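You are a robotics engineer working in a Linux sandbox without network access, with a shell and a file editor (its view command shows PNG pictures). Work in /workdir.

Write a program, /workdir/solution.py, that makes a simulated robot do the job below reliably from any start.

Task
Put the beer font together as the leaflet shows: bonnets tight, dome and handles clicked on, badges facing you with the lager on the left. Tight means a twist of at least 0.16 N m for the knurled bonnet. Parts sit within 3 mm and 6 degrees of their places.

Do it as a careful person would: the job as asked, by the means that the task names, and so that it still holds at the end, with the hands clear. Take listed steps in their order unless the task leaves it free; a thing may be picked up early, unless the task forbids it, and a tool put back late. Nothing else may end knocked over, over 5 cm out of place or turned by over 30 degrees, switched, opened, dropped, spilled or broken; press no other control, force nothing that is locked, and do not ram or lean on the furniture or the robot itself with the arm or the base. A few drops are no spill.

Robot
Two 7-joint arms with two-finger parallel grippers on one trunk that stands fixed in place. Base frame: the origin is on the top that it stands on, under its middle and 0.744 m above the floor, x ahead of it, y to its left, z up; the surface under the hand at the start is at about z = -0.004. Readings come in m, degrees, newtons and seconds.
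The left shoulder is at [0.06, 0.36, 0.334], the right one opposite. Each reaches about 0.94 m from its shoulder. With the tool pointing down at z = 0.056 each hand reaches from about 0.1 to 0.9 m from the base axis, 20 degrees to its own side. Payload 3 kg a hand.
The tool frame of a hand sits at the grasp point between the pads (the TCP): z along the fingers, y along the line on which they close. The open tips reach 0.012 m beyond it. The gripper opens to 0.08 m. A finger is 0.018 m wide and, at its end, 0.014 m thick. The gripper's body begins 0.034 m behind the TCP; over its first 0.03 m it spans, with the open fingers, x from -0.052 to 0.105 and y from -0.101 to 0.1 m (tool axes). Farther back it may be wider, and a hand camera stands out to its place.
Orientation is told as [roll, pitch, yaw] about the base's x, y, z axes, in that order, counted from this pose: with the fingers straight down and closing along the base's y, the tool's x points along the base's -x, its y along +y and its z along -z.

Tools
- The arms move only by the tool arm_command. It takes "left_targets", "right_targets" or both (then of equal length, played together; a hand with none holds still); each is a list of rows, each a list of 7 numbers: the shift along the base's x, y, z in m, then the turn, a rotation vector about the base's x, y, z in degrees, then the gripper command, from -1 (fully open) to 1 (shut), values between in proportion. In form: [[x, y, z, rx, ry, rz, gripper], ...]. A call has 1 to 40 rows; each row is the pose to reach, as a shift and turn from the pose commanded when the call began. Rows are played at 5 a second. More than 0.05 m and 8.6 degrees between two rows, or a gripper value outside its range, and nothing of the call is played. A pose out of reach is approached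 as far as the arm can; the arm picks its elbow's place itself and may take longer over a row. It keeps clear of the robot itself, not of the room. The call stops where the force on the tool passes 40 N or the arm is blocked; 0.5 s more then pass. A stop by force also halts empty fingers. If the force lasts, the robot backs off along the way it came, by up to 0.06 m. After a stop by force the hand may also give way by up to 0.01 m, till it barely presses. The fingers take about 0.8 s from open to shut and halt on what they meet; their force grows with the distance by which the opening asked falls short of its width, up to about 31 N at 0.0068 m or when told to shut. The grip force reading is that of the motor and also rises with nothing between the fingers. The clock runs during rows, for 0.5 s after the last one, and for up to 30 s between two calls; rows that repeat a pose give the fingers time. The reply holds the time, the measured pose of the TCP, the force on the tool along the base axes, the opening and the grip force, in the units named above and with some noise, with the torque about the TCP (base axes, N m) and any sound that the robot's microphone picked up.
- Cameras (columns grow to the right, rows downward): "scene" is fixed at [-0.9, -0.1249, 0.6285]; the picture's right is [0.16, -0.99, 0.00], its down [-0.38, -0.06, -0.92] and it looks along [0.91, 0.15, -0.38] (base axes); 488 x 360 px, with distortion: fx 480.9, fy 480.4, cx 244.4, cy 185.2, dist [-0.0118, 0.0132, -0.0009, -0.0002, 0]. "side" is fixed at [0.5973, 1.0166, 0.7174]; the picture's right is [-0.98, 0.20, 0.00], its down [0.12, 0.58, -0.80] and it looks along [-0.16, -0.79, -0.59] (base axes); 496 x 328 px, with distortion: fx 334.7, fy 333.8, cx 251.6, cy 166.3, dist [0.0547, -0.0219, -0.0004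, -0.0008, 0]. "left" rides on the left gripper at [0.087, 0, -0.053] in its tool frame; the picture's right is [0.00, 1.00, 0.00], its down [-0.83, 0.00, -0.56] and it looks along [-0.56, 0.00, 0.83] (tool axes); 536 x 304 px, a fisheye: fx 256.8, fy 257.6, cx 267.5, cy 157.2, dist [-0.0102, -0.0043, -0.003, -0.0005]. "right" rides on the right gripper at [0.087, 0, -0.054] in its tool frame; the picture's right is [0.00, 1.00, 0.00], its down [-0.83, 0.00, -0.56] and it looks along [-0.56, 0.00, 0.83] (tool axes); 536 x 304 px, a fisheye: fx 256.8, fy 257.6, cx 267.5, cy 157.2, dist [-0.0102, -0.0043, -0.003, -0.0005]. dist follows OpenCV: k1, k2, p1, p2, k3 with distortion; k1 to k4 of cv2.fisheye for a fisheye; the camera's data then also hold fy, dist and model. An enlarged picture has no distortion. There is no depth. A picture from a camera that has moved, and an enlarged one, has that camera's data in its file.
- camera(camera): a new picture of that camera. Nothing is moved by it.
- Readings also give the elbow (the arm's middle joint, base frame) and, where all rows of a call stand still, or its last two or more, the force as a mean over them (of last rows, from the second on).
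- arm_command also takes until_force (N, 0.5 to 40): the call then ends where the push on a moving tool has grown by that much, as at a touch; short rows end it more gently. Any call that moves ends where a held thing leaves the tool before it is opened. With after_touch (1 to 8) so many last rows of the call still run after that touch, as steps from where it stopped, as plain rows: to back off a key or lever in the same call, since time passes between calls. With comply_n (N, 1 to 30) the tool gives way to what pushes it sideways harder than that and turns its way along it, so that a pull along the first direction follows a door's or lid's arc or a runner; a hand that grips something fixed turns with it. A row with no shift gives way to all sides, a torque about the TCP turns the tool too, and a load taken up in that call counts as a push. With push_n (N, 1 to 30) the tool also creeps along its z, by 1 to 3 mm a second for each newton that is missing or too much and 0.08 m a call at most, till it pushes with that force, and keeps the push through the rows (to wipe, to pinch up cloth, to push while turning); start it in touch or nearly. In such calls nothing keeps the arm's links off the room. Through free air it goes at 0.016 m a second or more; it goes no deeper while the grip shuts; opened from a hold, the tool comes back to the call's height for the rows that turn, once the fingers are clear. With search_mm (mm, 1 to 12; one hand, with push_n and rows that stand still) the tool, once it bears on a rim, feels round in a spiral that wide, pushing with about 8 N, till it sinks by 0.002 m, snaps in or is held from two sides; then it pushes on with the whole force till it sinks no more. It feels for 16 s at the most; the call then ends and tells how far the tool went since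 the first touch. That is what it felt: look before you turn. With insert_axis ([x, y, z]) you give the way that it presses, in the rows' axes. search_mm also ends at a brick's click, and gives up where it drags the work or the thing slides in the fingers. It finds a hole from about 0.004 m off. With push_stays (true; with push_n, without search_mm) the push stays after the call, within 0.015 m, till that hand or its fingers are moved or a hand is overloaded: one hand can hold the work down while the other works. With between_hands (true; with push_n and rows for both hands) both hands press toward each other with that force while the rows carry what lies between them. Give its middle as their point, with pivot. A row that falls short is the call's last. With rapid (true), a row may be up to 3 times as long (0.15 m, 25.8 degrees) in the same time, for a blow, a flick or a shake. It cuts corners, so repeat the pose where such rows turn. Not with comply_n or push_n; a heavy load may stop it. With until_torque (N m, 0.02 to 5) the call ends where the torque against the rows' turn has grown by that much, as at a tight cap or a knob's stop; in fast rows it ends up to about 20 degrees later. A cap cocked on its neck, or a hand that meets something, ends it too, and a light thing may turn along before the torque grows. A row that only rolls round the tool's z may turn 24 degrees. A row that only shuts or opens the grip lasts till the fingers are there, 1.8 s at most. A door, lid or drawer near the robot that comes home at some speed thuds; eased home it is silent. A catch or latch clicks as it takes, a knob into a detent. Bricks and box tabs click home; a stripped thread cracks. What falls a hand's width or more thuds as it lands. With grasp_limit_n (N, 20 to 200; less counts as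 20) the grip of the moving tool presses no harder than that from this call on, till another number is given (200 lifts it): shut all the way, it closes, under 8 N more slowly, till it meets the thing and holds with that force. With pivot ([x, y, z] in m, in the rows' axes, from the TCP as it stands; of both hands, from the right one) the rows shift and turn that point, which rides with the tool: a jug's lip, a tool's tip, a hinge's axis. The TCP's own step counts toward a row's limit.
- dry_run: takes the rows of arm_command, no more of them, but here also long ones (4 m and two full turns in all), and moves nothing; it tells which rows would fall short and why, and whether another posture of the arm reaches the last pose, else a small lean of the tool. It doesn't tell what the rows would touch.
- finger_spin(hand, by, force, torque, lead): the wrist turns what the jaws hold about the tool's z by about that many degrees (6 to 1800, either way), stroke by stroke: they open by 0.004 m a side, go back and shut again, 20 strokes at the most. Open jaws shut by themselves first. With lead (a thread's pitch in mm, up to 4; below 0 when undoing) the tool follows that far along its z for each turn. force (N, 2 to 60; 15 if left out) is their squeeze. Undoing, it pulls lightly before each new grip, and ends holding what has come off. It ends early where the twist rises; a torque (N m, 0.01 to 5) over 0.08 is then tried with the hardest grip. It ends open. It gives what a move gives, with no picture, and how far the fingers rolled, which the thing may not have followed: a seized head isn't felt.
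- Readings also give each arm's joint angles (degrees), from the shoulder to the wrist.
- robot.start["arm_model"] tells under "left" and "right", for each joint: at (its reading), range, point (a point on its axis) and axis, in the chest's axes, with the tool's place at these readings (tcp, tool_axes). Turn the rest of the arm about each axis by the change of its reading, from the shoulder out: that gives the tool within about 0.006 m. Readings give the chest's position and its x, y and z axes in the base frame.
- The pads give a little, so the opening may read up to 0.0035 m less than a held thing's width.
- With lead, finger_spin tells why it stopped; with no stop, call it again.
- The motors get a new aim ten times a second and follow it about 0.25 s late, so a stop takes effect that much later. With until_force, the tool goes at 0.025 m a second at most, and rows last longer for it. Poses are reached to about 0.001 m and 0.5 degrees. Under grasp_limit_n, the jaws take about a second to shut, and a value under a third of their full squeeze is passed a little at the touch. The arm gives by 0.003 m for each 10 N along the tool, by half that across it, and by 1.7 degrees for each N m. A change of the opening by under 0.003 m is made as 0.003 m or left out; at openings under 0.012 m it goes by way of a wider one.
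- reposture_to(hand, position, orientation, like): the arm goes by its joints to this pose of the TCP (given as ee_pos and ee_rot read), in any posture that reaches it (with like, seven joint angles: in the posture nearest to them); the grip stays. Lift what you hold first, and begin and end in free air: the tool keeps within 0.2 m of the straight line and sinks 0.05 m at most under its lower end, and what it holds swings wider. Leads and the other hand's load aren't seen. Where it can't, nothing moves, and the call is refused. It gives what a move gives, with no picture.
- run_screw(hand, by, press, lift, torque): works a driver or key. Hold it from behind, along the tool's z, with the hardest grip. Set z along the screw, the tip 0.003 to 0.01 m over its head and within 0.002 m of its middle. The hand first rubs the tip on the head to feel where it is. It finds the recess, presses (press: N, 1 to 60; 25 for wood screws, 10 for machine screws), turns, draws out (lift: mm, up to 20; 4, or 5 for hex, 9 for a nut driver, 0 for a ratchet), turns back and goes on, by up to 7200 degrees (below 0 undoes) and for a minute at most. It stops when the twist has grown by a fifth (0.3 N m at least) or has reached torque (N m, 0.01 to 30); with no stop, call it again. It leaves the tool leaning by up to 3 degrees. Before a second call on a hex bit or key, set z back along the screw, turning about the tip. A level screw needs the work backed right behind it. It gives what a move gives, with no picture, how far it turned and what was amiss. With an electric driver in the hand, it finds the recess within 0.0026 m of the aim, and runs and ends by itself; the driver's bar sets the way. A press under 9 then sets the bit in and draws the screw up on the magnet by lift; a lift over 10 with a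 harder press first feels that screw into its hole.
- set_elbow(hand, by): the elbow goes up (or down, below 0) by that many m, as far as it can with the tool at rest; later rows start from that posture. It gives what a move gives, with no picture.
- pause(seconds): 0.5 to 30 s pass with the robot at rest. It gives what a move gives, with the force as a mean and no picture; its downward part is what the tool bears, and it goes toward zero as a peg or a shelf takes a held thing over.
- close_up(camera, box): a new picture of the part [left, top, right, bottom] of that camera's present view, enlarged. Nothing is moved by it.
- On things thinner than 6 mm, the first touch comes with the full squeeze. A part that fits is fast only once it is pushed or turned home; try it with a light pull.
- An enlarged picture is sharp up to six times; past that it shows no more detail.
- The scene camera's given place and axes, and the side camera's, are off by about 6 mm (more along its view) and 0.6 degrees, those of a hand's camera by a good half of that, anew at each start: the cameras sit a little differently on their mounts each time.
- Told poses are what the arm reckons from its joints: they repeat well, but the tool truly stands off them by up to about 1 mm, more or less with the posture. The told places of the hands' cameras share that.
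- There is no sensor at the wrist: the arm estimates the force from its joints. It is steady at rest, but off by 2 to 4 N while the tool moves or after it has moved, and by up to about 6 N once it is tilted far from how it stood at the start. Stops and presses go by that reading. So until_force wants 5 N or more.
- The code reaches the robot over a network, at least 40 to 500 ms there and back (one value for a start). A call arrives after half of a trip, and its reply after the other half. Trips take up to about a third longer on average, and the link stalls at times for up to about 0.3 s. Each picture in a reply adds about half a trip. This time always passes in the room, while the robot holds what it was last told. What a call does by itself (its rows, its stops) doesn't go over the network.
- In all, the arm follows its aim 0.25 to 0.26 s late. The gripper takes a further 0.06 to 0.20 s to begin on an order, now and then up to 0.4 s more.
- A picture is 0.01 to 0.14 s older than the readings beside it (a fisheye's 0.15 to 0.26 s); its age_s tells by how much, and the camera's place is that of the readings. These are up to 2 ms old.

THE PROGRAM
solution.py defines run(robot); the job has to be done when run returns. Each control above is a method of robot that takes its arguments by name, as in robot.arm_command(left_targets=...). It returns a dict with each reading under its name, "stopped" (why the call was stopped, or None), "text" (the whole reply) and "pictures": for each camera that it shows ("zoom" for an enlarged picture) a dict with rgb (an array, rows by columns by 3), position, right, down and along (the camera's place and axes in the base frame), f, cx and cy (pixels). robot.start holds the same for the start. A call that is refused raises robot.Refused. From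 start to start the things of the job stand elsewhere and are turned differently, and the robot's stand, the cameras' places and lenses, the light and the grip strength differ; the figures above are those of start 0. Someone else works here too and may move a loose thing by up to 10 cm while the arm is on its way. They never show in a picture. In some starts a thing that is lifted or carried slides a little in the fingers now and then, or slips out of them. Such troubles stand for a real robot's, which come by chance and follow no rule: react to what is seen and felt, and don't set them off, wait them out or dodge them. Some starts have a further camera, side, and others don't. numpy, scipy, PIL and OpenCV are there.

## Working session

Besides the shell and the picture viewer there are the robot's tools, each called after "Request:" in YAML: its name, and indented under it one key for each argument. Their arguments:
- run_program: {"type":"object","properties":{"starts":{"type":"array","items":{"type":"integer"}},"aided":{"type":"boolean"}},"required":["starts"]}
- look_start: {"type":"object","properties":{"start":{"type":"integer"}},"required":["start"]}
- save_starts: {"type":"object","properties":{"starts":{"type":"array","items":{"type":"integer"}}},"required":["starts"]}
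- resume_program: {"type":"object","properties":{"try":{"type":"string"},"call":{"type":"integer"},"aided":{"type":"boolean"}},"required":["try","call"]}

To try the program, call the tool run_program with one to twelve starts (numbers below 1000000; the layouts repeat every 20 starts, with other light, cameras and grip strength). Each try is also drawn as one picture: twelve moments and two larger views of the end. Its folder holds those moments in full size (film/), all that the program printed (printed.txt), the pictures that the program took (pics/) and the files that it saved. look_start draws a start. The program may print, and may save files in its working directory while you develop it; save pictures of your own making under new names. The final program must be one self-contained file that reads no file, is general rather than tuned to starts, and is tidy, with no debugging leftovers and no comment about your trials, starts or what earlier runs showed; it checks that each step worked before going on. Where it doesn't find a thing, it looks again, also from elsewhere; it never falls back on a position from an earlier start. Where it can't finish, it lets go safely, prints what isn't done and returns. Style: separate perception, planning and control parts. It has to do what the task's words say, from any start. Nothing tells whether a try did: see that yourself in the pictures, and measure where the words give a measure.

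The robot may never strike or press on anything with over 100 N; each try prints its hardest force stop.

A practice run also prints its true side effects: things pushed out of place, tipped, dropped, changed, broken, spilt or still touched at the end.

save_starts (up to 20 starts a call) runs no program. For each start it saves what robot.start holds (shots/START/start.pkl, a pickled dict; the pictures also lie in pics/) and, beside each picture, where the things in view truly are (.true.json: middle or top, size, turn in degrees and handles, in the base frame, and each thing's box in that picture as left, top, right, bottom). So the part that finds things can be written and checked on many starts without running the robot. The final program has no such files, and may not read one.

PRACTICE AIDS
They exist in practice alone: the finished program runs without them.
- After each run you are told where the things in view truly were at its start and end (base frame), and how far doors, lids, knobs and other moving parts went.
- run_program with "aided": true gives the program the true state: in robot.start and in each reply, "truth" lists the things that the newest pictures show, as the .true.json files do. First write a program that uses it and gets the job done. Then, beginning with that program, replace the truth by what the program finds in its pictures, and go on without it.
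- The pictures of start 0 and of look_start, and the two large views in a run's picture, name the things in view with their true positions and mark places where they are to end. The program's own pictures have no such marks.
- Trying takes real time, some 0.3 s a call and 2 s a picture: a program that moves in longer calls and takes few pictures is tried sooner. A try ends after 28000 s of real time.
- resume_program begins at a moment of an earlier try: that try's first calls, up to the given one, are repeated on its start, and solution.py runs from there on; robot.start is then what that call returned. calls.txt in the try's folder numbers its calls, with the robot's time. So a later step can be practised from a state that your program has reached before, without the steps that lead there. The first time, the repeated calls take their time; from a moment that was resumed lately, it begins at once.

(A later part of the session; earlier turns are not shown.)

```bash
cd /workdir && cat src/f_find.py
```

```text
def tint_share(views, points, colour):
    """For each point, the share of the views in which it has the colour."""
    middle = points.mean(0)
    radius = length(points - middle).max() + 0.01
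    hits, seen = sum((view.tinted(points, colour) for view in views if view.shows(middle, radius)),
                     np.zeros((2, len(points))))
    return hits / (seen + min(0.02 * len(views), 0.4))


def merit(thing, views, tolerance, others):
    """From 0 to 1, how well edges and colour together bear a thing out."""
    kind = KINDS[thing.kind]
    tint = tint_share(views, thing.point(kind.probes), kind.colour).mean()
    return grade(thing, views, tolerance, others) * min(1, 0.3 + tint)


def resting(name, rest, scale):
    """A thing in one of its rests over the origin, in all the turns worth telling apart."""
    kind, (pose, period) = KINDS[name], rest
    pose = pose.copy()
    pose[:3, 3] *= scale * MM
    thing = Thing(name, kind.solids, pose, scale)
    count = math.ceil(math.radians(period) * thing.ball()[1] / (2.4 * kind.grain))
    return [thing.at(turn("z", yaw) @ pose) for yaw in np.linspace(0, period, count or 1, False)]


def sweep(name, rests, scale, views, spots, count):
    """So many of the likeliest guesses for a thing that rests on one of the spots."""
    kind, scores, guesses = KINDS[name], [], []
    for rest in rests:
        turns = resting(name, rest, scale)
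        probes = np.array([guess.point(kind.probes) for guess in turns])
        height = probes[:, 0].mean(0)
        likely = spots[tint_share(views, spots + height, kind.colour) > 0.34]
        if kind.hollow and rest is kind.rests[0] and len(likely):
            likely = likely[tint_share(views, likely + height * UP, HOLE) > 0.34]
        cells = np.floor(likely[:, :2] / (0.12 if height[2] > 0.018 else 0.4)) @ [1, 100]
        for cell in np.unique(cells):
            here = likely[cells == cell]
            middle = here.mean(0)
            table = np.array([match(guess.at(shift(middle) @ guess.pose), views, here - middle,
                                    kind.grain, samples=32) for guess in turns])
            top = np.argsort(-table.max(0))[:1500]
            here, best, best_turn = here[top], table.max(0)[top], table.argmax(0)[top]
            points = here[:, None] + probes[best_turn]
            tint = tint_share(views, points.reshape(-1, 3), kind.colour).reshape(len(top), -1)
            best *= 0.2 + tint.mean(1)
            for _ in range(count):
                index = best.argmax()
                guess = turns[best_turn[index]]
                scores.append(best[index])
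                guesses.append(guess.at(shift(here[index]) @ guess.pose))
                best[length(here - here[index]) < 5 * kind.grain] = -1
    return [guesses[index] for index in np.argsort(scores)[::-1][:count] if scores[index] > 0]


def is_round(thing):
    return isinstance(thing.solids[0], Lathe)


def is_lying(thing):
    return abs(thing.axis[2]) < 0.6


def spun(thing, axis, degrees):
    """The thing turned about an axis through its middle."""
    middle = thing.ball()[0]
    return thing.at(shift(middle) @ turn(axis, degrees) @ shift(-middle) @ thing.pose)


def home_in(thing, views, reach, finest, others, height=0.0):
    """Searches about a resting thing's place, from coarse to fine, then fits it to the views."""
    axes = [UP, thing.pose[:3, 1]] if is_lying(thing) else [UP] * (not is_round(thing))
    tolerance = reach / 6
    offsets = lattice(span(reach, tolerance), span(reach, tolerance), span(height, 0.003))
    while True:
        angle = math.degrees(2 * tolerance / thing.ball()[1])
        guesses = [thing] + [spun(thing, axis, sign * angle) for axis in axes for sign in (1, -1)]
        thing = best_match(guesses, views, offsets, tolerance, others)
        if tolerance < finest * MM:
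            break
        tolerance *= 0.6
        near = span(4 * tolerance, 0.8 * tolerance)
        offsets = lattice(near, near, span(min(height, tolerance), tolerance))
    tilt = 10 if is_lying(thing) else 1
    return fit(thing, views, freedom((5, 5, 2), (tilt, tilt, 10)),
               np.array([2.2, 1.6, 1, 1]) * finest, others)


def settle(guess, views, reach, finest, others, height=0.0):
    """Homes in on a guess, a lying one both ways round. Returns its merit and the fit."""
    fits = [home_in(spun(guess, UP, way), views, reach, finest, others, height)
            for way in ((0, 180) if is_lying(guess) else (0,))]
    return max(((merit(thing, views, 0.7 * finest * MM, others), thing) for thing in fits),
               key=lambda pair: pair[0])


def find_in_hand(held, views):
    """A held part as the hand's own camera shows it, with its grade. It may have slid."""
    tool = views[0].tool
    steady = fit(held, views, freedom((0.5, 1, 0.7), (2, 0.3, 2), 1.5, tool), (2, 1.2, 0.7, 0.4))
    downhill = unit(tool[:3, 1] * tool[2, 1] - UP)
    offsets = lattice(np.arange(-8, 17) * MM, span(0.002, 0.001)) @ [
        downhill, np.cross(downhill, tool[:3, 1])]
    guesses = [steady.at(tool @ turn("y", angle) @ inverse(tool) @ held.pose, held.scale)
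               for angle in span(24, 4)]
    slid = fit(best_match(guesses, views, offsets, 0.0007), views,
               freedom(1, (2, 2, 2), 1, tool), (1.2, 0.7, 0.4))
    grades = [grade(thing, views, 0.0004) for thing in (steady, slid)]
    return (grades[1], slid) if grades[1] > grades[0] + 0.08 else (grades[0], steady)


def find_seated(part, views, others):
    """A part as it sits at or over its seat, with its grade."""
    offsets = lattice(span(0.004, 0.001), span(0.004, 0.001), np.arange(-2, 26) * MM)
    fits = [fit(guess, views, freedom(2, 4), (2, 1.2, 0.7, 0.4), others)
            for guess in (part, best_match([part], views, offsets, 0.0008, others))]
    grades = [grade(thing, views, 0.0004, others) for thing in fits]
    return (grades[1], fits[1]) if grades[1] > grades[0] + 0.08 else (grades[0], fits[0])


def shows_seal(views, font, seat):
    """Whether the red of a seal shows in the mouth of a tap."""
    mouth = font.point(lattice(seat[0] + span(6, 1.5), seat[1] + span(6, 1.5), [TAP_TOP]))
    return tint_share(views, mouth, SHADED_RED).mean() > 0.04


def find_font(views):
    """A first guess at the font, from its dark plate and then from its whole outline."""
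    spots = lattice(np.arange(0, 0.75, 0.008), span(0.5, 0.008), [-0.005])
    guesses = [Thing("font", font_shape(), plate.pose @ turn("z", yaw + more)
                     @ shift(0.06 * scale, 0, 0), scale)
               for plate in sweep("plate", KINDS["plate"].rests, 1.0, views, spots, 2)
               for yaw, more, scale in lattice(range(0, 360, 90), (-2, 2), (0.96, 1.04))]
    near = span(0.016, 0.004)
    return best_match(guesses, views, lattice(near, near, span(0.008, 0.008)), 0.005)


def find_rack(font, views):
    guess = Thing("rack", rack_shape(), font.pose, font.scale)
    offsets = lattice(span(0.1, 0.004), span(0.1, 0.004) - 0.27, [0]) @ font.pose[:3, :3].T
    return fit(best_match([guess], views, offsets, 0.003), views, freedom((5, 5, 0), (0, 0, 5)),
               (4, 3, 1.5))


def find_leaflet(font, views):
    """The leaflet, which faces much as the font does, or None."""
    spots = font.origin + lattice(span(0.35, 0.008), span(0.6, 0.008), [0])

    def paper(axes, drawn):
        points = spots[:, None] + np.array(drawn) * MM @ axes.T
        return tint_share(views, points.reshape(-1, 3), PAPER).reshape(len(spots), -1).mean(1)

    face, front = (lattice(xs, span(150, 75), [0]) for xs in ((10, 50, 100), [-30]))
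    spots = spots[np.argsort(paper(font.pose[:3, :3], front) - paper(font.pose[:3, :3], face))[:400]]
    best, leaflet = 0.25, None
    for yaw, scale in lattice(span(9, 3), (0.95, 1.0, 1.05, 1.1)):
        guess = Thing("leaflet", leaflet_shape(), font.pose @ turn("z", yaw), scale)
        axes = guess.pose[:3, :3] * scale
        ends = paper(axes, lattice((4, 10), (-192, 192), [0])) - paper(axes, [(0, -218, 0), (0, 218, 0)])
        scores = match(guess, views, spots - font.origin, 0.006) + 0.3 * ends
        if scores.max() > best:
            best, leaflet = scores.max(), guess.at(shift(spots[scores.argmax()] - font.origin) @ guess.pose)
    return leaflet and fit(leaflet, views, freedom((10, 10, 0), (0, 0, 3), 3), (8, 6, 4, 3))


class Scene:
    """Where everything is believed to be."""

    def __init__(self, font, views):
        self.font = font
        self.stand = Thing("stand", stand_shape(), np.eye(4))
        self.beyond = Thing("beyond", [Block((330, 900), (-900, 900), (0, 270))], font.pose)
        self.loose, self.fitted, self.leaflets = [], {}, []
        self.mislaid, self.disproved = [], []
        self.mask(views)
        self.rack = find_rack(font, views)
        self.leaflets = list(filter(None, [find_leaflet(font, views)]))
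        self.ground = [corner for thing in (font, self.rack, *self.leaflets)
                       for corner in thing.corners()] + [(0.1, 0.4, 0), (0.1, -0.4, 0)]

    @property
    def table(self):
        return self.font.origin[2]

    def things(self, without=None):
        everything = [self.font, self.rack, self.stand, self.beyond, *self.leaflets,
                      *self.fitted.values(), *self.loose]
        return [thing for thing in everything if thing is not without]

    def disprove(self, part):
        """Notes that a part is to be sought anew, and that its place has misled once."""
        self.disproved.append(part)
        self.mislaid.append(part)

    def near(self, thing, views, without=None):
        """The things that may hide some of this one in the views."""
        middle, radius = thing.ball()
        eyes = np.unique([view.eye.round(2) for view in views], axis=0)
        sight = np.linspace(middle, eyes, 30).reshape(-1, 3)
        return [other for other in self.things(without or thing)
                if other.distance(sight).min() < radius]

    def mask(self, views):
        """Leaves the tall fixed things out of views of the table."""
        tall = [Thing(thing.kind, [solid for solid in thing.solids
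                                   if apply(solid.pose, solid.corners())[:, 2].max() > 20],
                      thing.pose, thing.scale) for thing in (self.font, self.stand)]
        aloft = [part for part in self.fitted.values() if part.origin[2] > self.table + 0.1]
        for view in views:
            view.clear[:] = 1
            view.cover([*tall, *aloft, *self.leaflets, *view.hand])

    def within(self, spots):
        """Those spots that lie amid things seen to stand on the table, and so on the table."""
        hull = cv2.convexHull(np.array(self.ground)[:, :2].astype(np.float32))
        return spots[[cv2.pointPolygonTest(hull, tuple(spot[:2]), True) > 0.02 for spot in spots]]

    def beside(self, part, distance):
        """The loose parts of other kinds that come so near to this one, the nearest first."""
        gaps = {other: part.distance(other.surface(0.005)).min() for other in self.loose
                if other.kind != part.kind}
        return sorted((other for other in gaps if gaps[other] < distance), key=gaps.get)

    def spots(self, grain, around=None, radius=0.0):
        """Places on which a loose thing may rest, all over the table or around a point."""
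        step = 1.25 * grain
        if around is None:
            spots = lattice(np.arange(-0.28, 0.8, step), span(0.7, step), [self.table])
        else:
            spots = lattice(around[0] + span(radius, step), around[1] + span(radius, step),
                            [self.table])
        spots = spots[self.beyond.distance(spots) > 0.001]
        tops = {"font": PLATE_TOP, "rack": RACK_TOP, "tray": 2, "grid": 3.5}
        for base in self.things():
            if base.kind in tops:
                on = base.solids[0].distance(base.drawn(spots) * [1, 1, 0]) < 1
                spots[on, 2] = base.point(0, 0, tops[base.kind])[2]
        return spots

    def facing(self, badge):
        return badge if badge.pose[:3, 0] @ self.font.pose[:3, 0] > 0 else spun(badge, badge.axis, 180)

    def seek(self, name, views, count, spots, any_rest=False, without=None):
        """Up to so many things of a kind that the views show, with their merits, the best first."""
        kind, found = KINDS[name], []
        rests = kind.rests if any_rest else kind.rests[:kind.usual]
        taken = [thing for thing in self.things(without) if thing not in (self.font, self.rack)]
        for thing in taken:
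            if thing.kind in (name, "grid") and thing in self.loose:
                spots = spots[thing.distance(spots) > 0.004]
        fits = [settle(guess, views, 3 * kind.grain, 1.3, self.near(guess, views, without), 0.003)
                for guess in sweep(name, rests, self.font.scale, views, spots, 3 + 3 * count)]
        fits = [(score * 0.75 ** sum(length(ghost.ball()[0] - thing.ball()[0]) < 0.015
                                     for ghost in self.disproved), thing) for score, thing in fits]
        for score, thing in sorted(fits, key=lambda pair: -pair[0]):
            core = thing.point(kind.probes)
            if all((other.distance(core) < 0.002).mean() < 0.3
                   and length(other.ball()[0] - thing.ball()[0]) > 0.01 for other in taken):
                found.append((score, self.facing(thing) if name.endswith("badge") else thing))
                taken.append(thing)
        return found[:count]
```

```bash
cd /workdir && cat src/g_kin.py src/h_space.py
```

```text
# ======================================================================================
# Planning
# ======================================================================================

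# For each link: offset along x, offset along z and twist, and balls (x, y, z, radius) that hold it.
LINKS = [
    ((0, 0, 0), [(0, -75, 0, 57), (0, -30, 0, 60), (0, -25, -60, 58), (0, 0, -120, 60)]),
    ((0, 0, -90), [(0, 0, 30, 60), (0, 0, 75, 57), (0, -60, 25, 58), (0, -120, 0, 60),
                   (0, -170, 0, 58)]),
    ((0, 316, 90), [(0, 0, -100, 58), (20, 10, -55, 55), (82, 60, 0, 54), (82, 20, 0, 54)]),
    ((82.5, 0, 90), [(0, 0, 20, 54), (0, 0, 60, 54), (-82, 100, 0, 58), (-60, 55, 10, 55)]),
    ((-82.5, 384, -90), [(0, 0, -220, 58), (0, 35, -175, 50), (0, 70, -125, 36), (0, 85, -70, 36),
                         (0, 82, 0, 50), (0, 35, 0, 52)]),
    ((0, 0, 90), [(0, 0, 5, 52), (45, 5, 0, 52), (88, 35, 0, 50), (88, -10, 0, 50)]),
    ((88, 0, 90), [(0, 0, 70, 48)]),
]
JOINT_SIGNS = np.array([1, 1, 1, -1, 1, -1, 1])
JOINT_ZEROS = np.array([0, 0, 0, 0, 0, 180, 45])
JOINT_LEVERS = np.array([0.6, 0.6, 0.5, 0.5, 0.3, 0.3, 0.15])
FLANGE_TO_TOOL = shift(0, 0, 0.207) @ turn("z", 135)
PARKED = np.array([-80.0, -12, 0, 112, 0, 80, 0])


class Kinematics:
    """Postures of one arm, many at a time. The left arm is the mirror image of the right one."""

    def __init__(self, side, start):
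        model = start["arm_model"][side]
        self.limits = np.array(model["range"], float).T + [[3], [-3]]
        self.shoulder = np.add(start["chest position"], model["point"][0])
        self.mirror = np.diag([1.0, -SIDES[side], 1, 1])
        self.base = shift(self.shoulder) @ self.mirror
        self.offsets = [turn("x", twist) @ shift(x * MM, 0, z * MM) for (x, z, twist), _ in LINKS]
        self.link_balls = [np.array(balls) * MM for _, balls in LINKS]
        self.radii = np.concatenate(self.link_balls)[:, 3]
        self.ball_link = np.repeat(np.arange(7), [len(balls) for balls in self.link_balls])

    def frames(self, postures):
        """The pose of each link and, last, that of the tool."""
        angles = np.radians(np.atleast_2d(postures) * JOINT_SIGNS + JOINT_ZEROS)
        frames, spin = [self.base], np.tile(np.eye(4), (len(angles), 1, 1))
        for offset, angle in zip(self.offsets, angles.T):
            spin[:, 0, 0] = spin[:, 1, 1] = np.cos(angle)
            spin[:, 1, 0], spin[:, 0, 1] = np.sin(angle), -np.sin(angle)
            frames.append(frames[-1] @ offset @ spin)
        return np.stack([*frames[1:], frames[-1] @ FLANGE_TO_TOOL @ self.mirror], 1)

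    def tool(self, postures):
        return self.frames(postures)[:, -1]

    def balls(self, frames):
        return np.concatenate([carried(frames[:, link], balls[:, :3])
                               for link, balls in enumerate(self.link_balls)], 1)

    def apart(self, one, other):
        """How far any part of the arm above the shoulder is from itself in two postures."""
        balls = self.balls(self.frames([one, other]))[:, self.ball_link >= 2]
        return length(balls[0] - balls[1]).max()

    def solve(self, poses, seeds, rounds=30):
        """The postures near the seeds that reach the poses, and which of them truly do."""
        postures, solved = np.clip(seeds, *self.limits), np.zeros(len(poses), bool)
        for _ in range(rounds):
            busy = np.flatnonzero(~solved)
            if not len(busy):
                break
            frames = self.frames(postures[busy])
            tool, goal = frames[:, -1], poses[busy]
            spin = Rotation.from_matrix(goal[:, :3, :3] @ tool[:, :3, :3].swapaxes(1, 2))
            error = np.hstack([goal[:, :3, 3] - tool[:, :3, 3], 0.25 * spin.as_rotvec()])
            axes = frames[:, :7, :3, 2] * (JOINT_SIGNS * self.mirror[1, 1])[:, None]
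            levers = tool[:, None, :3, 3] - frames[:, :7, :3, 3]
            effect = np.concatenate([np.cross(axes, levers), 0.25 * axes], 2)
            damping = (1e-5 + 0.1 * (error ** 2).sum(1))[:, None, None] * np.eye(6)
            for _ in range(2):
                pull = np.linalg.solve(effect.swapaxes(1, 2) @ effect + damping, error[..., None])
                wanted = postures[busy] + np.degrees(effect @ pull)[..., 0]
                allowed = np.clip(wanted, *self.limits)
                effect[(allowed != wanted) & (allowed == postures[busy])] = 0
            postures[busy] = allowed
            solved[busy] = length(error) < 3e-4
        return postures, solved

    def seeds(self, poses, lean):
        """Postures that point at the poses, the elbow leaning aside by about that angle."""
        local = np.linalg.inv(self.base) @ poses
        wrist = local[:, :3, 3] - 0.2 * local[:, :3, 2]
        postures = np.tile([-lean, 25 if lean else 0, lean, 135, -lean / 2, 55, 0], (len(poses), 1))
        postures[:, 0] += np.degrees(np.arctan2(wrist[:, 1], wrist[:, 0]))
        rest = self.tool(postures)[:, :3, :3].swapaxes(1, 2) @ poses[:, :3, :3]
        roll = np.degrees(np.arctan2(rest[:, 1, 0] - rest[:, 0, 1], rest[:, 0, 0] + rest[:, 1, 1]))
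        middle = self.limits[:, 6].mean()
        postures[:, 6] = middle + wrapped(roll - middle)
        return postures

    def slack(self, postures):
        """How far the joint nearest to its end is from it."""
        return np.minimum(postures - self.limits[0], self.limits[1] - postures).min(-1)


def carried(poses, points):
    """The points as carried by each of the poses."""
    return points @ poses[:, :3, :3].swapaxes(1, 2) + poses[:, None, :3, 3]


class Balls:
    """An obstacle made of balls."""

    def __init__(self, middles, radii):
        self.middles, self.radii = middles, radii

    def corners(self):
        return np.vstack([self.middles - self.radii[:, None], self.middles + self.radii[:, None]])

    def distance(self, points):
        return (cdist(points, self.middles) - self.radii).min(1)


def finger_points(opening, spacing):
    return Thing("fingers", finger_shape(opening), np.eye(4)).surface(spacing)


def body_points(spacing):
    return Thing("hand", HAND_BODY, np.eye(4)).surface(spacing)


class Space:
    """What one arm must keep clear of, with its fingers so far open and perhaps with a load."""

    AMPLE = 0.04
    FROM_ITSELF = 0.012

    def __init__(self, kinematics, obstacles, table, opening, load=None):
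        self.kinematics, self.table = kinematics, table
        self.obstacles = [(o, o.corners().min(0), o.corners().max(0)) for o in obstacles]
        self.hand = np.vstack([finger_points(opening, 0.015), body_points(0.03),
                               *([load.surface(0.03)] if load else [])])

    def gap(self, points, radii=0.0, table=True):
        """The least gap of each row of balls to the obstacles and the table, up to AMPLE."""
        radii = np.broadcast_to(radii, points.shape[1])
        gaps = np.minimum((points[..., 2] - radii).min(1) - self.table, self.AMPLE)
        if not table:
            gaps[gaps > 0.001] = self.AMPLE
        reach = radii.max() + self.AMPLE
        lows, highs = points.min(1) - reach, points.max(1) + reach
        for obstacle, low, high in self.obstacles:
            rows = np.flatnonzero(((lows < high) & (highs > low)).all(1))
            near = points[rows]
            row, column = np.nonzero(((near > low - reach) & (near < high + reach)).all(2))
            if len(row):
                depth = obstacle.distance(near[row, column]) - radii[column]
                np.minimum.at(gaps, rows[row], depth)
        return gaps

    def tool_gap(self, poses):
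        return self.gap(carried(poses, self.hand))

    def tightness(self, ways, points, least, weight, table=True):
        """Grows as points of the tool come near obstacles on each way; inf under the least gap."""
        gaps = np.full(len(ways), self.AMPLE)
        for poses in ways.swapaxes(0, 1):
            rows = np.flatnonzero(gaps > least)
            gaps[rows] = np.minimum(gaps[rows], self.gap(carried(poses[rows], points), 0, table))
        return np.where(gaps > least, weight / np.maximum(gaps, least) - weight / self.AMPLE, np.inf)

    def arm_gap(self, postures):
        kinematics = self.kinematics
        frames = kinematics.frames(postures)
        balls, radii, link = kinematics.balls(frames), kinematics.radii, kinematics.ball_link
        gaps = self.gap(balls[:, link >= 2], radii[link >= 2] + 0.004)
        outer = np.concatenate([balls[:, link >= 4], carried(frames[:, -1], self.hand)], 1)
        room = np.concatenate([radii[link >= 4], np.zeros(len(self.hand))]) + self.FROM_ITSELF
        for index in np.flatnonzero(link < 2):
            apart = length(outer - balls[:, index, None]) - room - radii[index]
            gaps = np.minimum(gaps, apart.min(1))
        return gaps

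    def whole_gap(self, postures):
        return np.minimum(self.arm_gap(postures), self.tool_gap(self.kinematics.tool(postures)))

    def reach(self, ways, thorough=False):
        """The best first posture for each way of tool poses, and its cost (inf if there is none).

        Postures are sought from the usual ones and, to be thorough, from wild guesses as well.
        """
        best, costs = np.zeros((len(ways), 7)), np.full(len(ways), np.inf)
        random = np.random.default_rng(0)
        for leans, good_enough in [((0,), 0), ((35, -35, 75, -75), 0.3), (None, 1.2)][:2 + thorough]:
            rows = np.flatnonzero(costs > good_enough)
            if not len(rows):
                break
            angles = leans or random.uniform(-140, 140, np.clip(4000 // len(rows), 8, 80))
            seeds = np.vstack([self.kinematics.seeds(ways[rows, 0], lean) for lean in angles])
            if leans is None:
                seeds += random.normal(0, (15, 40, 15, 15, 70, 30, 70), seeds.shape)
            rows = np.tile(rows, len(angles))
            for row, posture, cost in zip(rows, *self.follow(ways[rows], seeds)):
                if cost < costs[row]:
                    best[row], costs[row] = posture, cost
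        return best, costs

    def follow(self, ways, seeds):
        """For each way, the first posture near its seed and the worst awkwardness from there on."""
        postures, costs = np.array([seeds] * ways.shape[1]), np.zeros(len(ways))
        for index, poses in enumerate(ways.swapaxes(0, 1)):
            rows = np.flatnonzero(np.isfinite(costs))
            before = postures[max(index - 1, 0), rows]
            found, good = self.kinematics.solve(poses[rows], before, 10 if index else 30)
            if index:
                good &= np.abs(found - before).max(1) < 28
            postures[index, rows], costs[rows[~good]] = found, np.inf
            if good.any():
                costs[rows[good]] = np.maximum(costs[rows[good]], self.awkwardness(found[good]))
        return postures[0], costs

    def awkwardness(self, postures):
        """Grows near obstacles, near the joints' ends and with a low or stretched elbow."""
        gap = self.arm_gap(postures)
        elbow = self.kinematics.frames(postures)[:, 3, 2, 3]
        cost = (1.5 * (1 - gap / self.AMPLE) ** 2
                + np.clip(1 - self.kinematics.slack(postures) / 12, 0, 1) ** 2
                + 3 * np.maximum(0.55 - elbow, 0)
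                + np.clip(1 - (postures[:, 3] - 27) / 30, 0, 2) ** 2)
        return np.where(gap > 0, cost, np.inf)

    def route(self, start, goal, avoid=()):
        """Postures that lead from start to goal in straight moves of the joints, or None."""
        kinematics = self.kinematics
        ends = np.array([start, goal])
        end_points = kinematics.tool(ends)[:, :3, 3]
        end_gaps = np.minimum(self.whole_gap(ends) - 0.002, 0.008)

        def clear(postures):
            away = cdist(kinematics.tool(postures)[:, :3, 3], end_points)
            return self.whole_gap(postures) > np.minimum((end_gaps + 0.12 * away).min(1), 0.025)

        def passable(a, b):
            if any(np.abs(np.concatenate([a, b]) - move).max() < 3 for move in avoid):
                return False
            postures = np.linspace(a, b, int(length((b - a) * JOINT_LEVERS) / 0.8) + 3)
            track = kinematics.tool(postures)[:, :3, 3]
            if (track[:, 2].min() < track[[0, -1], 2].min() - 0.035
                    or length(track - np.linspace(track[0], track[-1], len(track))).max() > 0.16):
                return False
            return clear(postures[1::6]).all() and clear(postures).all()

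        if passable(start, goal):
            return [goal]
        random = np.random.default_rng(len(avoid))
        nodes, known = ends, {(0, 1): False}
        for spread in (0, 12, 25, 40):
            extra = self.raised(np.linspace(start, goal, 5))
            if spread:
                extra = np.vstack([nodes, extra])
                extra = extra[random.integers(len(extra), size=90)]
                extra = np.clip(extra + random.normal(0, spread, extra.shape), *kinematics.limits)
            nodes = np.vstack([nodes, extra[clear(extra)]])
            weights = cdist(nodes * JOINT_LEVERS, nodes * JOINT_LEVERS) + 8
            for _ in range(150):
                for (i, j), good in known.items():
                    if not good:
                        weights[i, j] = weights[j, i] = np.inf
                before = dijkstra(weights, indices=1, return_predecessors=True)[1]
                if before[0] < 0:
                    break
                chain = [0]
                while chain[-1] != 1:
                    chain.append(before[chain[-1]])
                for pair in zip(chain, chain[1:]):
                    if pair not in known:
                        known[pair] = passable(*nodes[list(pair)])
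                    if not known[pair]:
                        break
                else:
                    return list(nodes[chain[1:]])
        return None

    def raised(self, postures):
        """The postures, and others like them with the tool higher or farther from the shoulder."""
        kinematics, found = self.kinematics, [postures[1:-1]]
        tools = kinematics.tool(postures)
        outward = unit((tools[:, :3, 3] - kinematics.shoulder) * [1, 1, 0])
        for rise, out in ((0.06, 0), (0.14, 0), (0.25, 0), (0.36, 0), (0.05, 0.08), (0.3, 0.1),
                          (0.05, -0.08), (0.3, -0.08)):
            poses = tools.copy()
            poses[:, :3, 3] += outward * out
            poses[:, 2, 3] = np.minimum(poses[:, 2, 3] + rise, 0.5)
            solutions, good = kinematics.solve(poses, postures)
            found.append(solutions[good])
        return np.vstack(found)
```

```bash
cd /workdir && cat src/i_plan.py
```

```text
class Place(NamedTuple):
    """A pose for a part, the height from which it is lowered, and the side that it comes from."""
    pose: np.ndarray
    height: float = 0.03
    away: np.ndarray = 0.04 * UP


class Step(NamedTuple):
    """One step of the leaflet: a part and its seat in the font's drawing.

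    Above the height of mouth the part is in free air; below that of snag it has found its way in.
    """
    title: str
    kind: str
    seat: tuple
    mouth: float
    snag: float

    def place(self, font):
        depth = (self.mouth - self.seat[2]) * font.scale * MM
        if self.kind in ("tray", "grid"):
            return Place(font.frame(*self.seat), depth + 0.02, font.pose[:3, :3] @ (-0.04, 0, 0.03))
        return Place(font.frame(*self.seat), depth + 0.03)

    def has_entered(self, font, part):
        """Whether a part has found its way into the seat."""
        foot = font.drawn(part.origin)
        return (length(foot[:2] - self.seat[:2]) < 4 and foot[2] < self.snag + 1
                and angle_between(part.axis, UP) < 20)

    def is_home(self, font, part):
        """Whether a part sits as it should. A seal need only be in, for the piston seats it."""
        if self.kind == "seal":
            return self.has_entered(font, part)
        seated = part.at(font.frame(*self.seat))
        return (length((part.ball()[0] - seated.ball()[0])[:2]) < 0.0025
                and (part.corners() - seated.corners())[:, 2].max() < 0.0022
                and angle_between(part.axis, UP) < 4)


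class Hold(NamedTuple):
    """The tool's pose on a part, the part's width there, and how much this is to be avoided.

    With a skew, the tool comes askew by that much, and its pads turn the part as they close.
    """
    grip: np.ndarray
    width: float
    cost: float = 0.0
    skew: np.ndarray = np.eye(4)


class Approach(NamedTuple):
    """Tool poses that lead to a grasp or a place, the posture for the first, and the opening."""
    poses: np.ndarray = None
    posture: np.ndarray = None
    opening: float = 0.0
    cost: float = math.inf


class Plan(NamedTuple):
    """How to take a part. With a stopover, it is to be set down there, not on its seat."""
    part: Thing
    arm: "Arm"
    hold: Hold
    approach: Approach
    stopover: Place = None


FINGER_TIP, WIDEST = 12.0, 0.08
MAKESHIFT = 5.0  # holds that cost this much will do to move a part, but not to fit it


def from_above(floor, tilt, yaw=0, x=0.0, y=0.0, depth=7.0):
    """A grip on an upright part, with the finger tips reaching down to floor (mm)."""
    angle = math.radians(tilt)
    height = floor + (FINGER_TIP - depth) * math.cos(angle) + PAD_HALF * abs(math.sin(angle))
    return (shift(x * MM, y * MM, height * MM) @ turn("z", yaw) @ turn("y", tilt) @ DOWNWARD
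            @ shift(0, 0, -depth * MM))


def from_aside(height, bite, tilt):
    """A grip on a lying part, with the finger tips reaching bite (mm) past its axis."""
    angle = math.radians(tilt)
    back = max(PAD_HALF * (abs(math.sin(angle)) + abs(math.cos(angle))) - bite, 0)
    return (shift(math.copysign(back, tilt) * MM, 0, height * MM) @ turn("y", tilt) @ DOWNWARD
            @ shift(0, 0, -PAD_MIDDLE * MM))


def either_way(*values):
    return sorted({sign * value for value in values for sign in (1, -1)})


def tray_holds(size):
    for tilt, way, along in lattice((0, 15, -15, 30, 45), (90, -90), either_way(0, 20, 40)):
        yield Hold(from_above(9.5 * size, tilt, way, 43.7 * size, along), 2.7,
                   abs(tilt) / 30 + (along / 20) ** 2)
    for tilt, way in lattice(either_way(0, 15, 30, 45), (0, 180)):
        yield Hold(from_above(7 * size, tilt, way, 0, 88.7 * size), 2.7, 1.2 + abs(tilt) / 50)


def grid_holds():
    for tilt, yaw in lattice((0, 10, -10, 18, -18, 28, 40, 50), range(0, 180, 15)):
        yield Hold(from_above(5.5, tilt, yaw), 16, abs(tilt) / 25)


def badge_holds(size):
    tilts = (0, 15, -15, 30, -30, 45, 60)
    for tilt, yaw, along in lattice(tilts, (90, -90), either_way(0, 13)):
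        yield Hold(from_above(58 * size - 20, tilt, yaw, 0, along), 8,
                   abs(tilt) / 50 + abs(along) / 20)
    for tilt, yaw in lattice(tilts, (0, 180)):
        yield Hold(from_above(58 * size - 13, tilt, yaw), 52, 1 + abs(tilt) / 50)


def rod_holds(size, top, reach, middle, bite, width):
    """Holds on a piston or a handle, which may stand or lie."""
    for tilt in (0, 15, -15, 30, -30, 45):
        yield Hold(from_above(top * size - reach, tilt), width, abs(tilt) / 25)
    for tilt, along in lattice(either_way(45, 60, 75, 90, 105), either_way(0, 0.15)):
        yield Hold(from_aside((middle + along * top) * size, bite * size, tilt), width,
                   2 + abs(abs(tilt) - 75) / 100 + 4 * abs(along))
    for tilt, skew, along in lattice(either_way(50, 70, 90, 110, 130), either_way(0, 20, 40),
                                     (0.3, 0.5, 0.75)):
        height, angle = along * top * size, math.radians(abs(skew))
        yield Hold(from_aside(height, 4.5, tilt),
                   (width + 3 + 2 * PAD_HALF * math.sin(angle)) / math.cos(angle),
                   MAKESHIFT + abs(abs(tilt) - 90) / 60 + 2 * angle + abs(along - 0.5),
                   shift(0, 0, height * MM) @ turn("x", skew) @ shift(0, 0, -height * MM))
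    for floor, yaw, aside in lattice((-4, -1, 1), (0, 180), either_way(0, 3, 6)):
        endwise = shift(0, 0, top * size * MM / 2) @ turn("x", 90) @ from_above(floor, 0, yaw, aside)
        yield Hold(endwise, top, MAKESHIFT + 2.5 + floor / 4 + abs(aside) / 10)


def ring_holds(size, floor, width):
    """Holds on a seal, a bonnet or the dome."""
    for tilt in (0, 10, -10, 20, -20, 30):
        yield Hold(from_above(floor * size, tilt), width, abs(tilt) / 8)
    for tilt in (-30, 40, 50, 60):
        yield Hold(from_above(floor * size - 2, tilt, depth=PAD_MIDDLE), width,
                   MAKESHIFT + abs(tilt) / 50)


def holds(part):
    """The ways to hold a part, but for those that its symmetry adds. The best come first."""
    size = part.scale
    drawn = {"tray": tray_holds(size), "grid": grid_holds(),
             "lager badge": badge_holds(size), "cider badge": badge_holds(size),
             "piston": rod_holds(size, 50, 15, 38, 4.8, 12),
             "handle": rod_holds(size, 72, 24, 44, 8, 24),
             "seal": ring_holds(size, 3.5, 15.4), "bonnet": ring_holds(size, 5, 34),
             "dome": ring_holds(size, 9.5, 52)}[part.kind]
    return sorted((hold._replace(width=hold.width * size * MM) for hold in drawn),
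                  key=lambda hold: hold.cost)


def present_hold(arm):
    return Hold(inverse(arm.load.pose), arm.width + 0.0015)


def on_level(part):
    """A part as it would rest on a bare top, over the origin."""
    return resting(part.kind, KINDS[part.kind].rests[int(is_lying(part))], part.scale)[0]


def tool_poses(part, hold):
    """The tool's poses for a hold, one for each turn that leaves the part as it is."""
    if is_round(part):
        step = 5 if is_lying(part) else 10
    else:
        step = 360 if part.kind.endswith("badge") else 180
    turns = np.array([turn("z", yaw) for yaw in range(0, 360, step)])
    return part.pose @ turns @ hold.skew @ hold.grip


def clears_table(part, hold):
    """Whether a hold leaves the hand above a bare top on which the part rests."""
    hand = np.vstack([finger_points(hold.width, 0.1), body_points(0.3)])
    return carried(tool_poses(part, hold), hand)[..., 2].min(1).max() > 0.001


def way_to_grasp(grasp, part, short):
    """Two poses to look from, the grasp, and two that lead out."""
    far, near, rise, back = (0.046, 0.03, 0.006, 0.03) if short else (0.086, 0.036, 0.035, 0.04)
    lifted = shift(0, 0, max(rise, 0.02 * part.kind.endswith("badge"))) @ grasp
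    return np.array([grasp @ shift(0, 0, -far), grasp @ shift(0, 0, -near), grasp, lifted,
                     lifted @ shift(0, 0, -back)])


def way_to_place(seated, place, short):
    """Two poses to look from, the one at the place, and two that lead out."""
    above, clear = shift(0, 0, place.height) @ seated, seated @ shift(0, 0, -0.035)
    away = shift(place.away * (0.2 if short else 1))
    return np.array([away @ above, above, seated, clear, away @ clear])


class Planner:
    """Chooses arms, holds and ways that keep clear of the scene."""

    SPARE_OPENINGS = ((0.014, 0), (0.008, 0.5), (0.004, 1.5))

    def __init__(self, scene, arms):
        self.scene, self.arms = scene, arms
        self.failures = []

    def space(self, arm, opening=None, load=None, without=None):
        others = [other.obstacle() for other in self.arms if other is not arm]
        return Space(arm.kinematics, self.scene.things(without) + others, self.scene.table,
                     opening or arm.width, load)

    def shun(self, arm, approach):
        """Makes approaches like one that has failed less welcome."""
        self.failures.append((arm, approach.poses[2]))

    def misgivings(self, arm, tools):
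        return sum(2.5 * (length(tools[:, :3, 3] - pose[:3, 3]) < 0.03)
                   * np.exp(-((tools - pose)[:, :3, :3] ** 2).sum((1, 2)) / 0.3)
                   for failed, pose in self.failures if failed is arm)

    def approaches(self, arm, part, grips, way, thorough, without):
        """For each hold on a part, the easiest approach that follows the way."""
        best = [Approach()] * len(grips)
        if not grips:
            return best
        tools = np.array([tool_poses(part, hold) for hold in grips])
        widths = np.array([hold.width for hold in grips])
        space = self.space(arm, without=without)
        owners, turns = np.nonzero((tools[..., 2, 2] < 0.3) & (np.abs(tools[..., 2, 1]) < 0.55))
        tools = tools[owners, turns]
        free = space.gap(carried(tools, body_points(0.03))) > 0.003
        tools, owners = tools[free], owners[free]
        for short, dislike in ((False, 0), (True, 1.2)):
            rows = np.flatnonzero([best[owner].cost > dislike + 1.5 for owner in owners])
            ways = np.reshape([way(tool, short=short) for tool in tools[rows]], (-1, 5, 4, 4))
            openings, costs = self.ease_of_hand(arm, space, ways, widths[owners[rows]], part)
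            rows, ways, openings, costs = (values[np.isfinite(costs)]
                                           for values in (rows, ways, openings, costs))
            postures, strain = space.reach(ways, thorough)
            for owner, *approach in zip(owners[rows], ways, postures, openings,
                                        costs + strain + dislike):
                best[owner] = min(best[owner], Approach(*approach), key=lambda one: one.cost)
        return best

    def ease_of_hand(self, arm, space, ways, widths, part):
        """For each way: the best opening, and a cost for little room and for a blocked view."""
        openings, costs = np.zeros(len(ways)), np.full(len(ways), np.inf)
        for width, (spare, dislike) in itertools.product(set(widths), self.SPARE_OPENINGS):
            rows = np.flatnonzero((widths == width) & (costs > dislike) & (width + spare <= WIDEST))
            found = dislike + space.tightness(ways[rows][:, (2, 1, 3)],
                                              finger_points(width + spare, 0.005), 0.0008, 0.002,
                                              table=False)
            openings[rows[found < costs[rows]]] = width + spare
            costs[rows] = np.minimum(costs[rows], found)
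        rows = np.isfinite(costs)
        eyes = (ways[rows, 1] @ arm.camera.mount)[:, :3, 3]
        sight = np.linspace(eyes, part.ball()[0], 24, axis=1)[:, :-5]
        costs[rows] += (space.tightness(ways[rows], body_points(0.014), 0.003, 0.01)
                        + 1.5 * (space.gap(sight, table=False) < 0.002)
                        + self.misgivings(arm, ways[rows, 2]))
        return openings, costs

    def to_grasp(self, arm, part, grips, thorough=False, pose=None):
        return self.approaches(arm, part if pose is None else part.at(pose), grips,
                               functools.partial(way_to_grasp, part=part), thorough, part)

    def to_place(self, arm, part, grips, place, thorough=False):
        return self.approaches(arm, part.at(place.pose), grips,
                               functools.partial(way_to_place, place=place), thorough, part)

    def to_fit(self, parts, place, thorough):
        """The cost and plan of the easiest way to take one of the parts straight to a place."""
        lowest, plan = math.inf, None
        every = [hold for hold in holds(parts[0]) if hold.cost < MAKESHIFT]
        for first, last in ((0, 1), (1, 6), (6, 36), (36, None)):
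            for arm, part in itertools.product(self.arms, parts):
                grips = [hold for hold in every[first:last] if hold.cost + 0.3 < lowest]
                pairs = [(hold, grasp) for hold, grasp
                         in zip(grips, self.to_grasp(arm, part, grips, thorough))
                         if hold.cost + grasp.cost < lowest]
                seats = self.to_place(arm, part, [hold for hold, _ in pairs], place, thorough)
                for (hold, grasp), seat in zip(pairs, seats):
                    cost = hold.cost + grasp.cost + seat.cost + 0.4 * arm.parked
                    if cost < lowest:
                        lowest, plan = cost, Plan(part, arm, hold, grasp)
        return lowest, plan

    def to_regrasp(self, part):
        """The easiest plan to take hold of a part where it sits, from above if that can be."""
        grips = holds(part)[:12]
        plans = [Plan(part, arm, hold, approach) for arm in self.arms
                 for hold, approach in zip(grips, self.to_grasp(arm, part, grips))]
        return min(plans, key=lambda plan: (3 * plan.hold.cost + plan.approach.cost
                                            + 0.4 * plan.arm.parked))

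    def free_spots(self, part, seat):
        """Poses in which the part might rest on the open table, the roomiest and nearest first."""
        scene, level, found, chosen = self.scene, on_level(part), [], []
        obstacles = [*scene.things(part), part.at(seat.pose)]
        spots = scene.within(lattice(np.arange(0.1, 0.66, 0.03), span(0.54, 0.03), [scene.table]))
        for yaw in range(0, 360 if is_lying(level) else 1 if is_round(level) else 180, 30):
            turned = level.at(turn("z", yaw) @ level.pose)
            points = (spots[:, None] + turned.surface(0.03)).reshape(-1, 3)
            room = np.min([other.distance(points).reshape(len(spots), -1).min(1)
                           for other in obstacles], 0)
            costs = 0.02 / np.clip(room, 0.001, 0.08) + length(spots - part.origin)
            found += [(costs[index], shift(spots[index]) @ turned.pose)
                      for index in np.flatnonzero(room > 0.018)]
        for _, pose in sorted(found, key=lambda pair: pair[0]):
            if all(length(difference(pose, other) * np.repeat([1, 0.1], 3)) > 0.08
                   for other in chosen):
                chosen.append(pose)
                yield pose

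    def best_holds(self, part, grips, find):
        """For each arm, its few best holds, each with its cost and approach."""
        return {arm: sorted(((hold.cost + approach.cost, hold, approach) for hold, approach
                             in zip(grips, find(arm, part, grips, thorough=True))
                             if approach.cost < math.inf), key=lambda entry: entry[0])[:3]
                for arm in self.arms}

    def to_shift(self, part, seat):
        """The cost and plan of the easiest way to set a part down where it can be taken well."""
        grips = [hold for hold in holds(part) if clears_table(on_level(part), hold)]
        takes = self.best_holds(part, grips, self.to_grasp)
        if not any(takes.values()):
            return math.inf, None
        seats = self.best_holds(part, [hold for hold in grips if hold.cost < MAKESHIFT],
                                functools.partial(self.to_place, place=seat))
        lowest, plan, usable = math.inf, None, 0
        for pose in itertools.islice(self.free_spots(part, seat), 60):
            onward = math.inf
            for arm, entries in seats.items():
                grasps = self.to_grasp(arm, part, [hold for _, hold, _ in entries], pose=pose)
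                onward = min([onward, *(e[0] + grasp.cost for e, grasp in zip(entries, grasps))])
            for arm, entries in takes.items():
                entries = [entry for entry in entries if entry[0] + onward < lowest]
                downs = self.to_place(arm, part, [Hold(*e[1][:2]) for e in entries], Place(pose))
                for (cost, hold, grasp), down in zip(entries, downs):
                    if cost + down.cost + onward < lowest - 0.2:
                        lowest = cost + down.cost + onward
                        plan = Plan(part, arm, hold, grasp, Place(pose))
            usable += plan is not None
            if usable > 10:
                break
        return lowest + 1.5, plan

    def choose(self, parts, step):
        """The plan for the next move toward a step, or None."""
        seat = step.place(self.scene.font)
        cost, plan = self.to_fit(parts, seat, False)
        if cost > 4:
            cost, plan = self.to_fit(parts, seat, True)
        for part in parts:
            if cost > 5.5:
                cost, plan = min((cost, plan), self.to_shift(part, seat), key=lambda pair: pair[0])
        return plan

    def adjusted(self, plan, seen):
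        """A plan's approach, moved to where its part is now seen; None if that won't do."""
        approach, tools = plan.approach, tool_poses(seen, plan.hold)
        steps = np.array([difference(approach.poses[2], tool) for tool in tools])
        changes = length(steps * np.repeat([1, 0.03], 3))
        ways = tools[:, None] @ inverse(approach.poses[2]) @ approach.poses
        near = np.flatnonzero(changes < 0.02)
        space = self.space(plan.arm, without=seen)
        openings, costs = self.ease_of_hand(plan.arm, space, ways[near],
                                            np.full(len(near), plan.hold.width), seen)
        costs += 100 * changes[near] + space.follow(ways[near][:, 1:],
                                                    np.tile(plan.arm.posture, (len(near), 1)))[1]
        if np.isfinite(costs).any():
            return approach._replace(poses=ways[near[costs.argmin()]],
                                     opening=openings[costs.argmin()])
        return approach._replace(poses=ways[changes.argmin()]) if changes.min() < 0.003 else None

    def to_set_down(self, arm, wanted, seat):
        """The place and approach for an arm's load: the wanted place, or else any that is free."""
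        part = arm.load.at(wanted.pose)
        others = map(Place, itertools.islice(self.free_spots(part, seat), 60))
        for place in itertools.chain([wanted], others):
            approach = self.to_place(arm, part, [present_hold(arm)], place, place is wanted)[0]
            if approach.cost < math.inf:
                break
        return place, approach

    def to_view(self, arm, target, distance, direction=UP):
        """A posture from which the arm's camera sees a point from about that direction."""
        slants = [(0, 0), *lattice((15, 30, 45), range(0, 360, 45))]
        poses, dislikes = [], []
        for (slant, bearing), yaw, pitch in itertools.product(slants, range(0, 360, 30), (0, 25)):
            outward = (turn("z", bearing) @ turn("y", slant))[:3, 2]
            pose = turn("z", yaw) @ turn("y", pitch) @ DOWNWARD
            camera = pose @ arm.camera.mount
            off_axis = angle_between(-outward, camera[:3, :3] @ (0, -0.15, 1))
            if off_axis < 14:
                poses.append(shift(target + distance * outward - camera[:3, 3]) @ pose)
                dislikes.append(angle_between(outward, direction) / 20 + off_axis / 40)
        space, poses = self.space(arm), np.array(poses)
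        free = space.tool_gap(poses) > 0.02
        postures, costs = space.reach(poses[free, None])
        costs += np.array(dislikes)[free]
        return postures[costs.argmin()] if np.isfinite(costs).any() else None

    def to_survey(self, arm):
        """Postures from which the arm's camera overlooks its half of the table."""
        sign, poses = SIDES[arm.side], []
        for x, y, yaw in ((0.38, 0.48, 10), (0.5, 0.22, -15), (0.36, 0.04, -50), (0.17, 0.12, -65)):
            pose = turn("z", yaw * sign) @ turn("y", 25) @ DOWNWARD
            poses.append(shift((x, y * sign, 0.53) - (pose @ arm.camera.mount)[:3, 3]) @ pose)
        postures, costs = self.space(arm).reach(np.array(poses)[:, None])
        return postures[np.isfinite(costs)]


class UnknownScene:
    """Stands in for the scene until it has been seen: nothing on the table is this tall."""

    table = 0.29

    @staticmethod
    def things(without=None):
        return [Thing("stand", stand_shape(), np.eye(4))]
```

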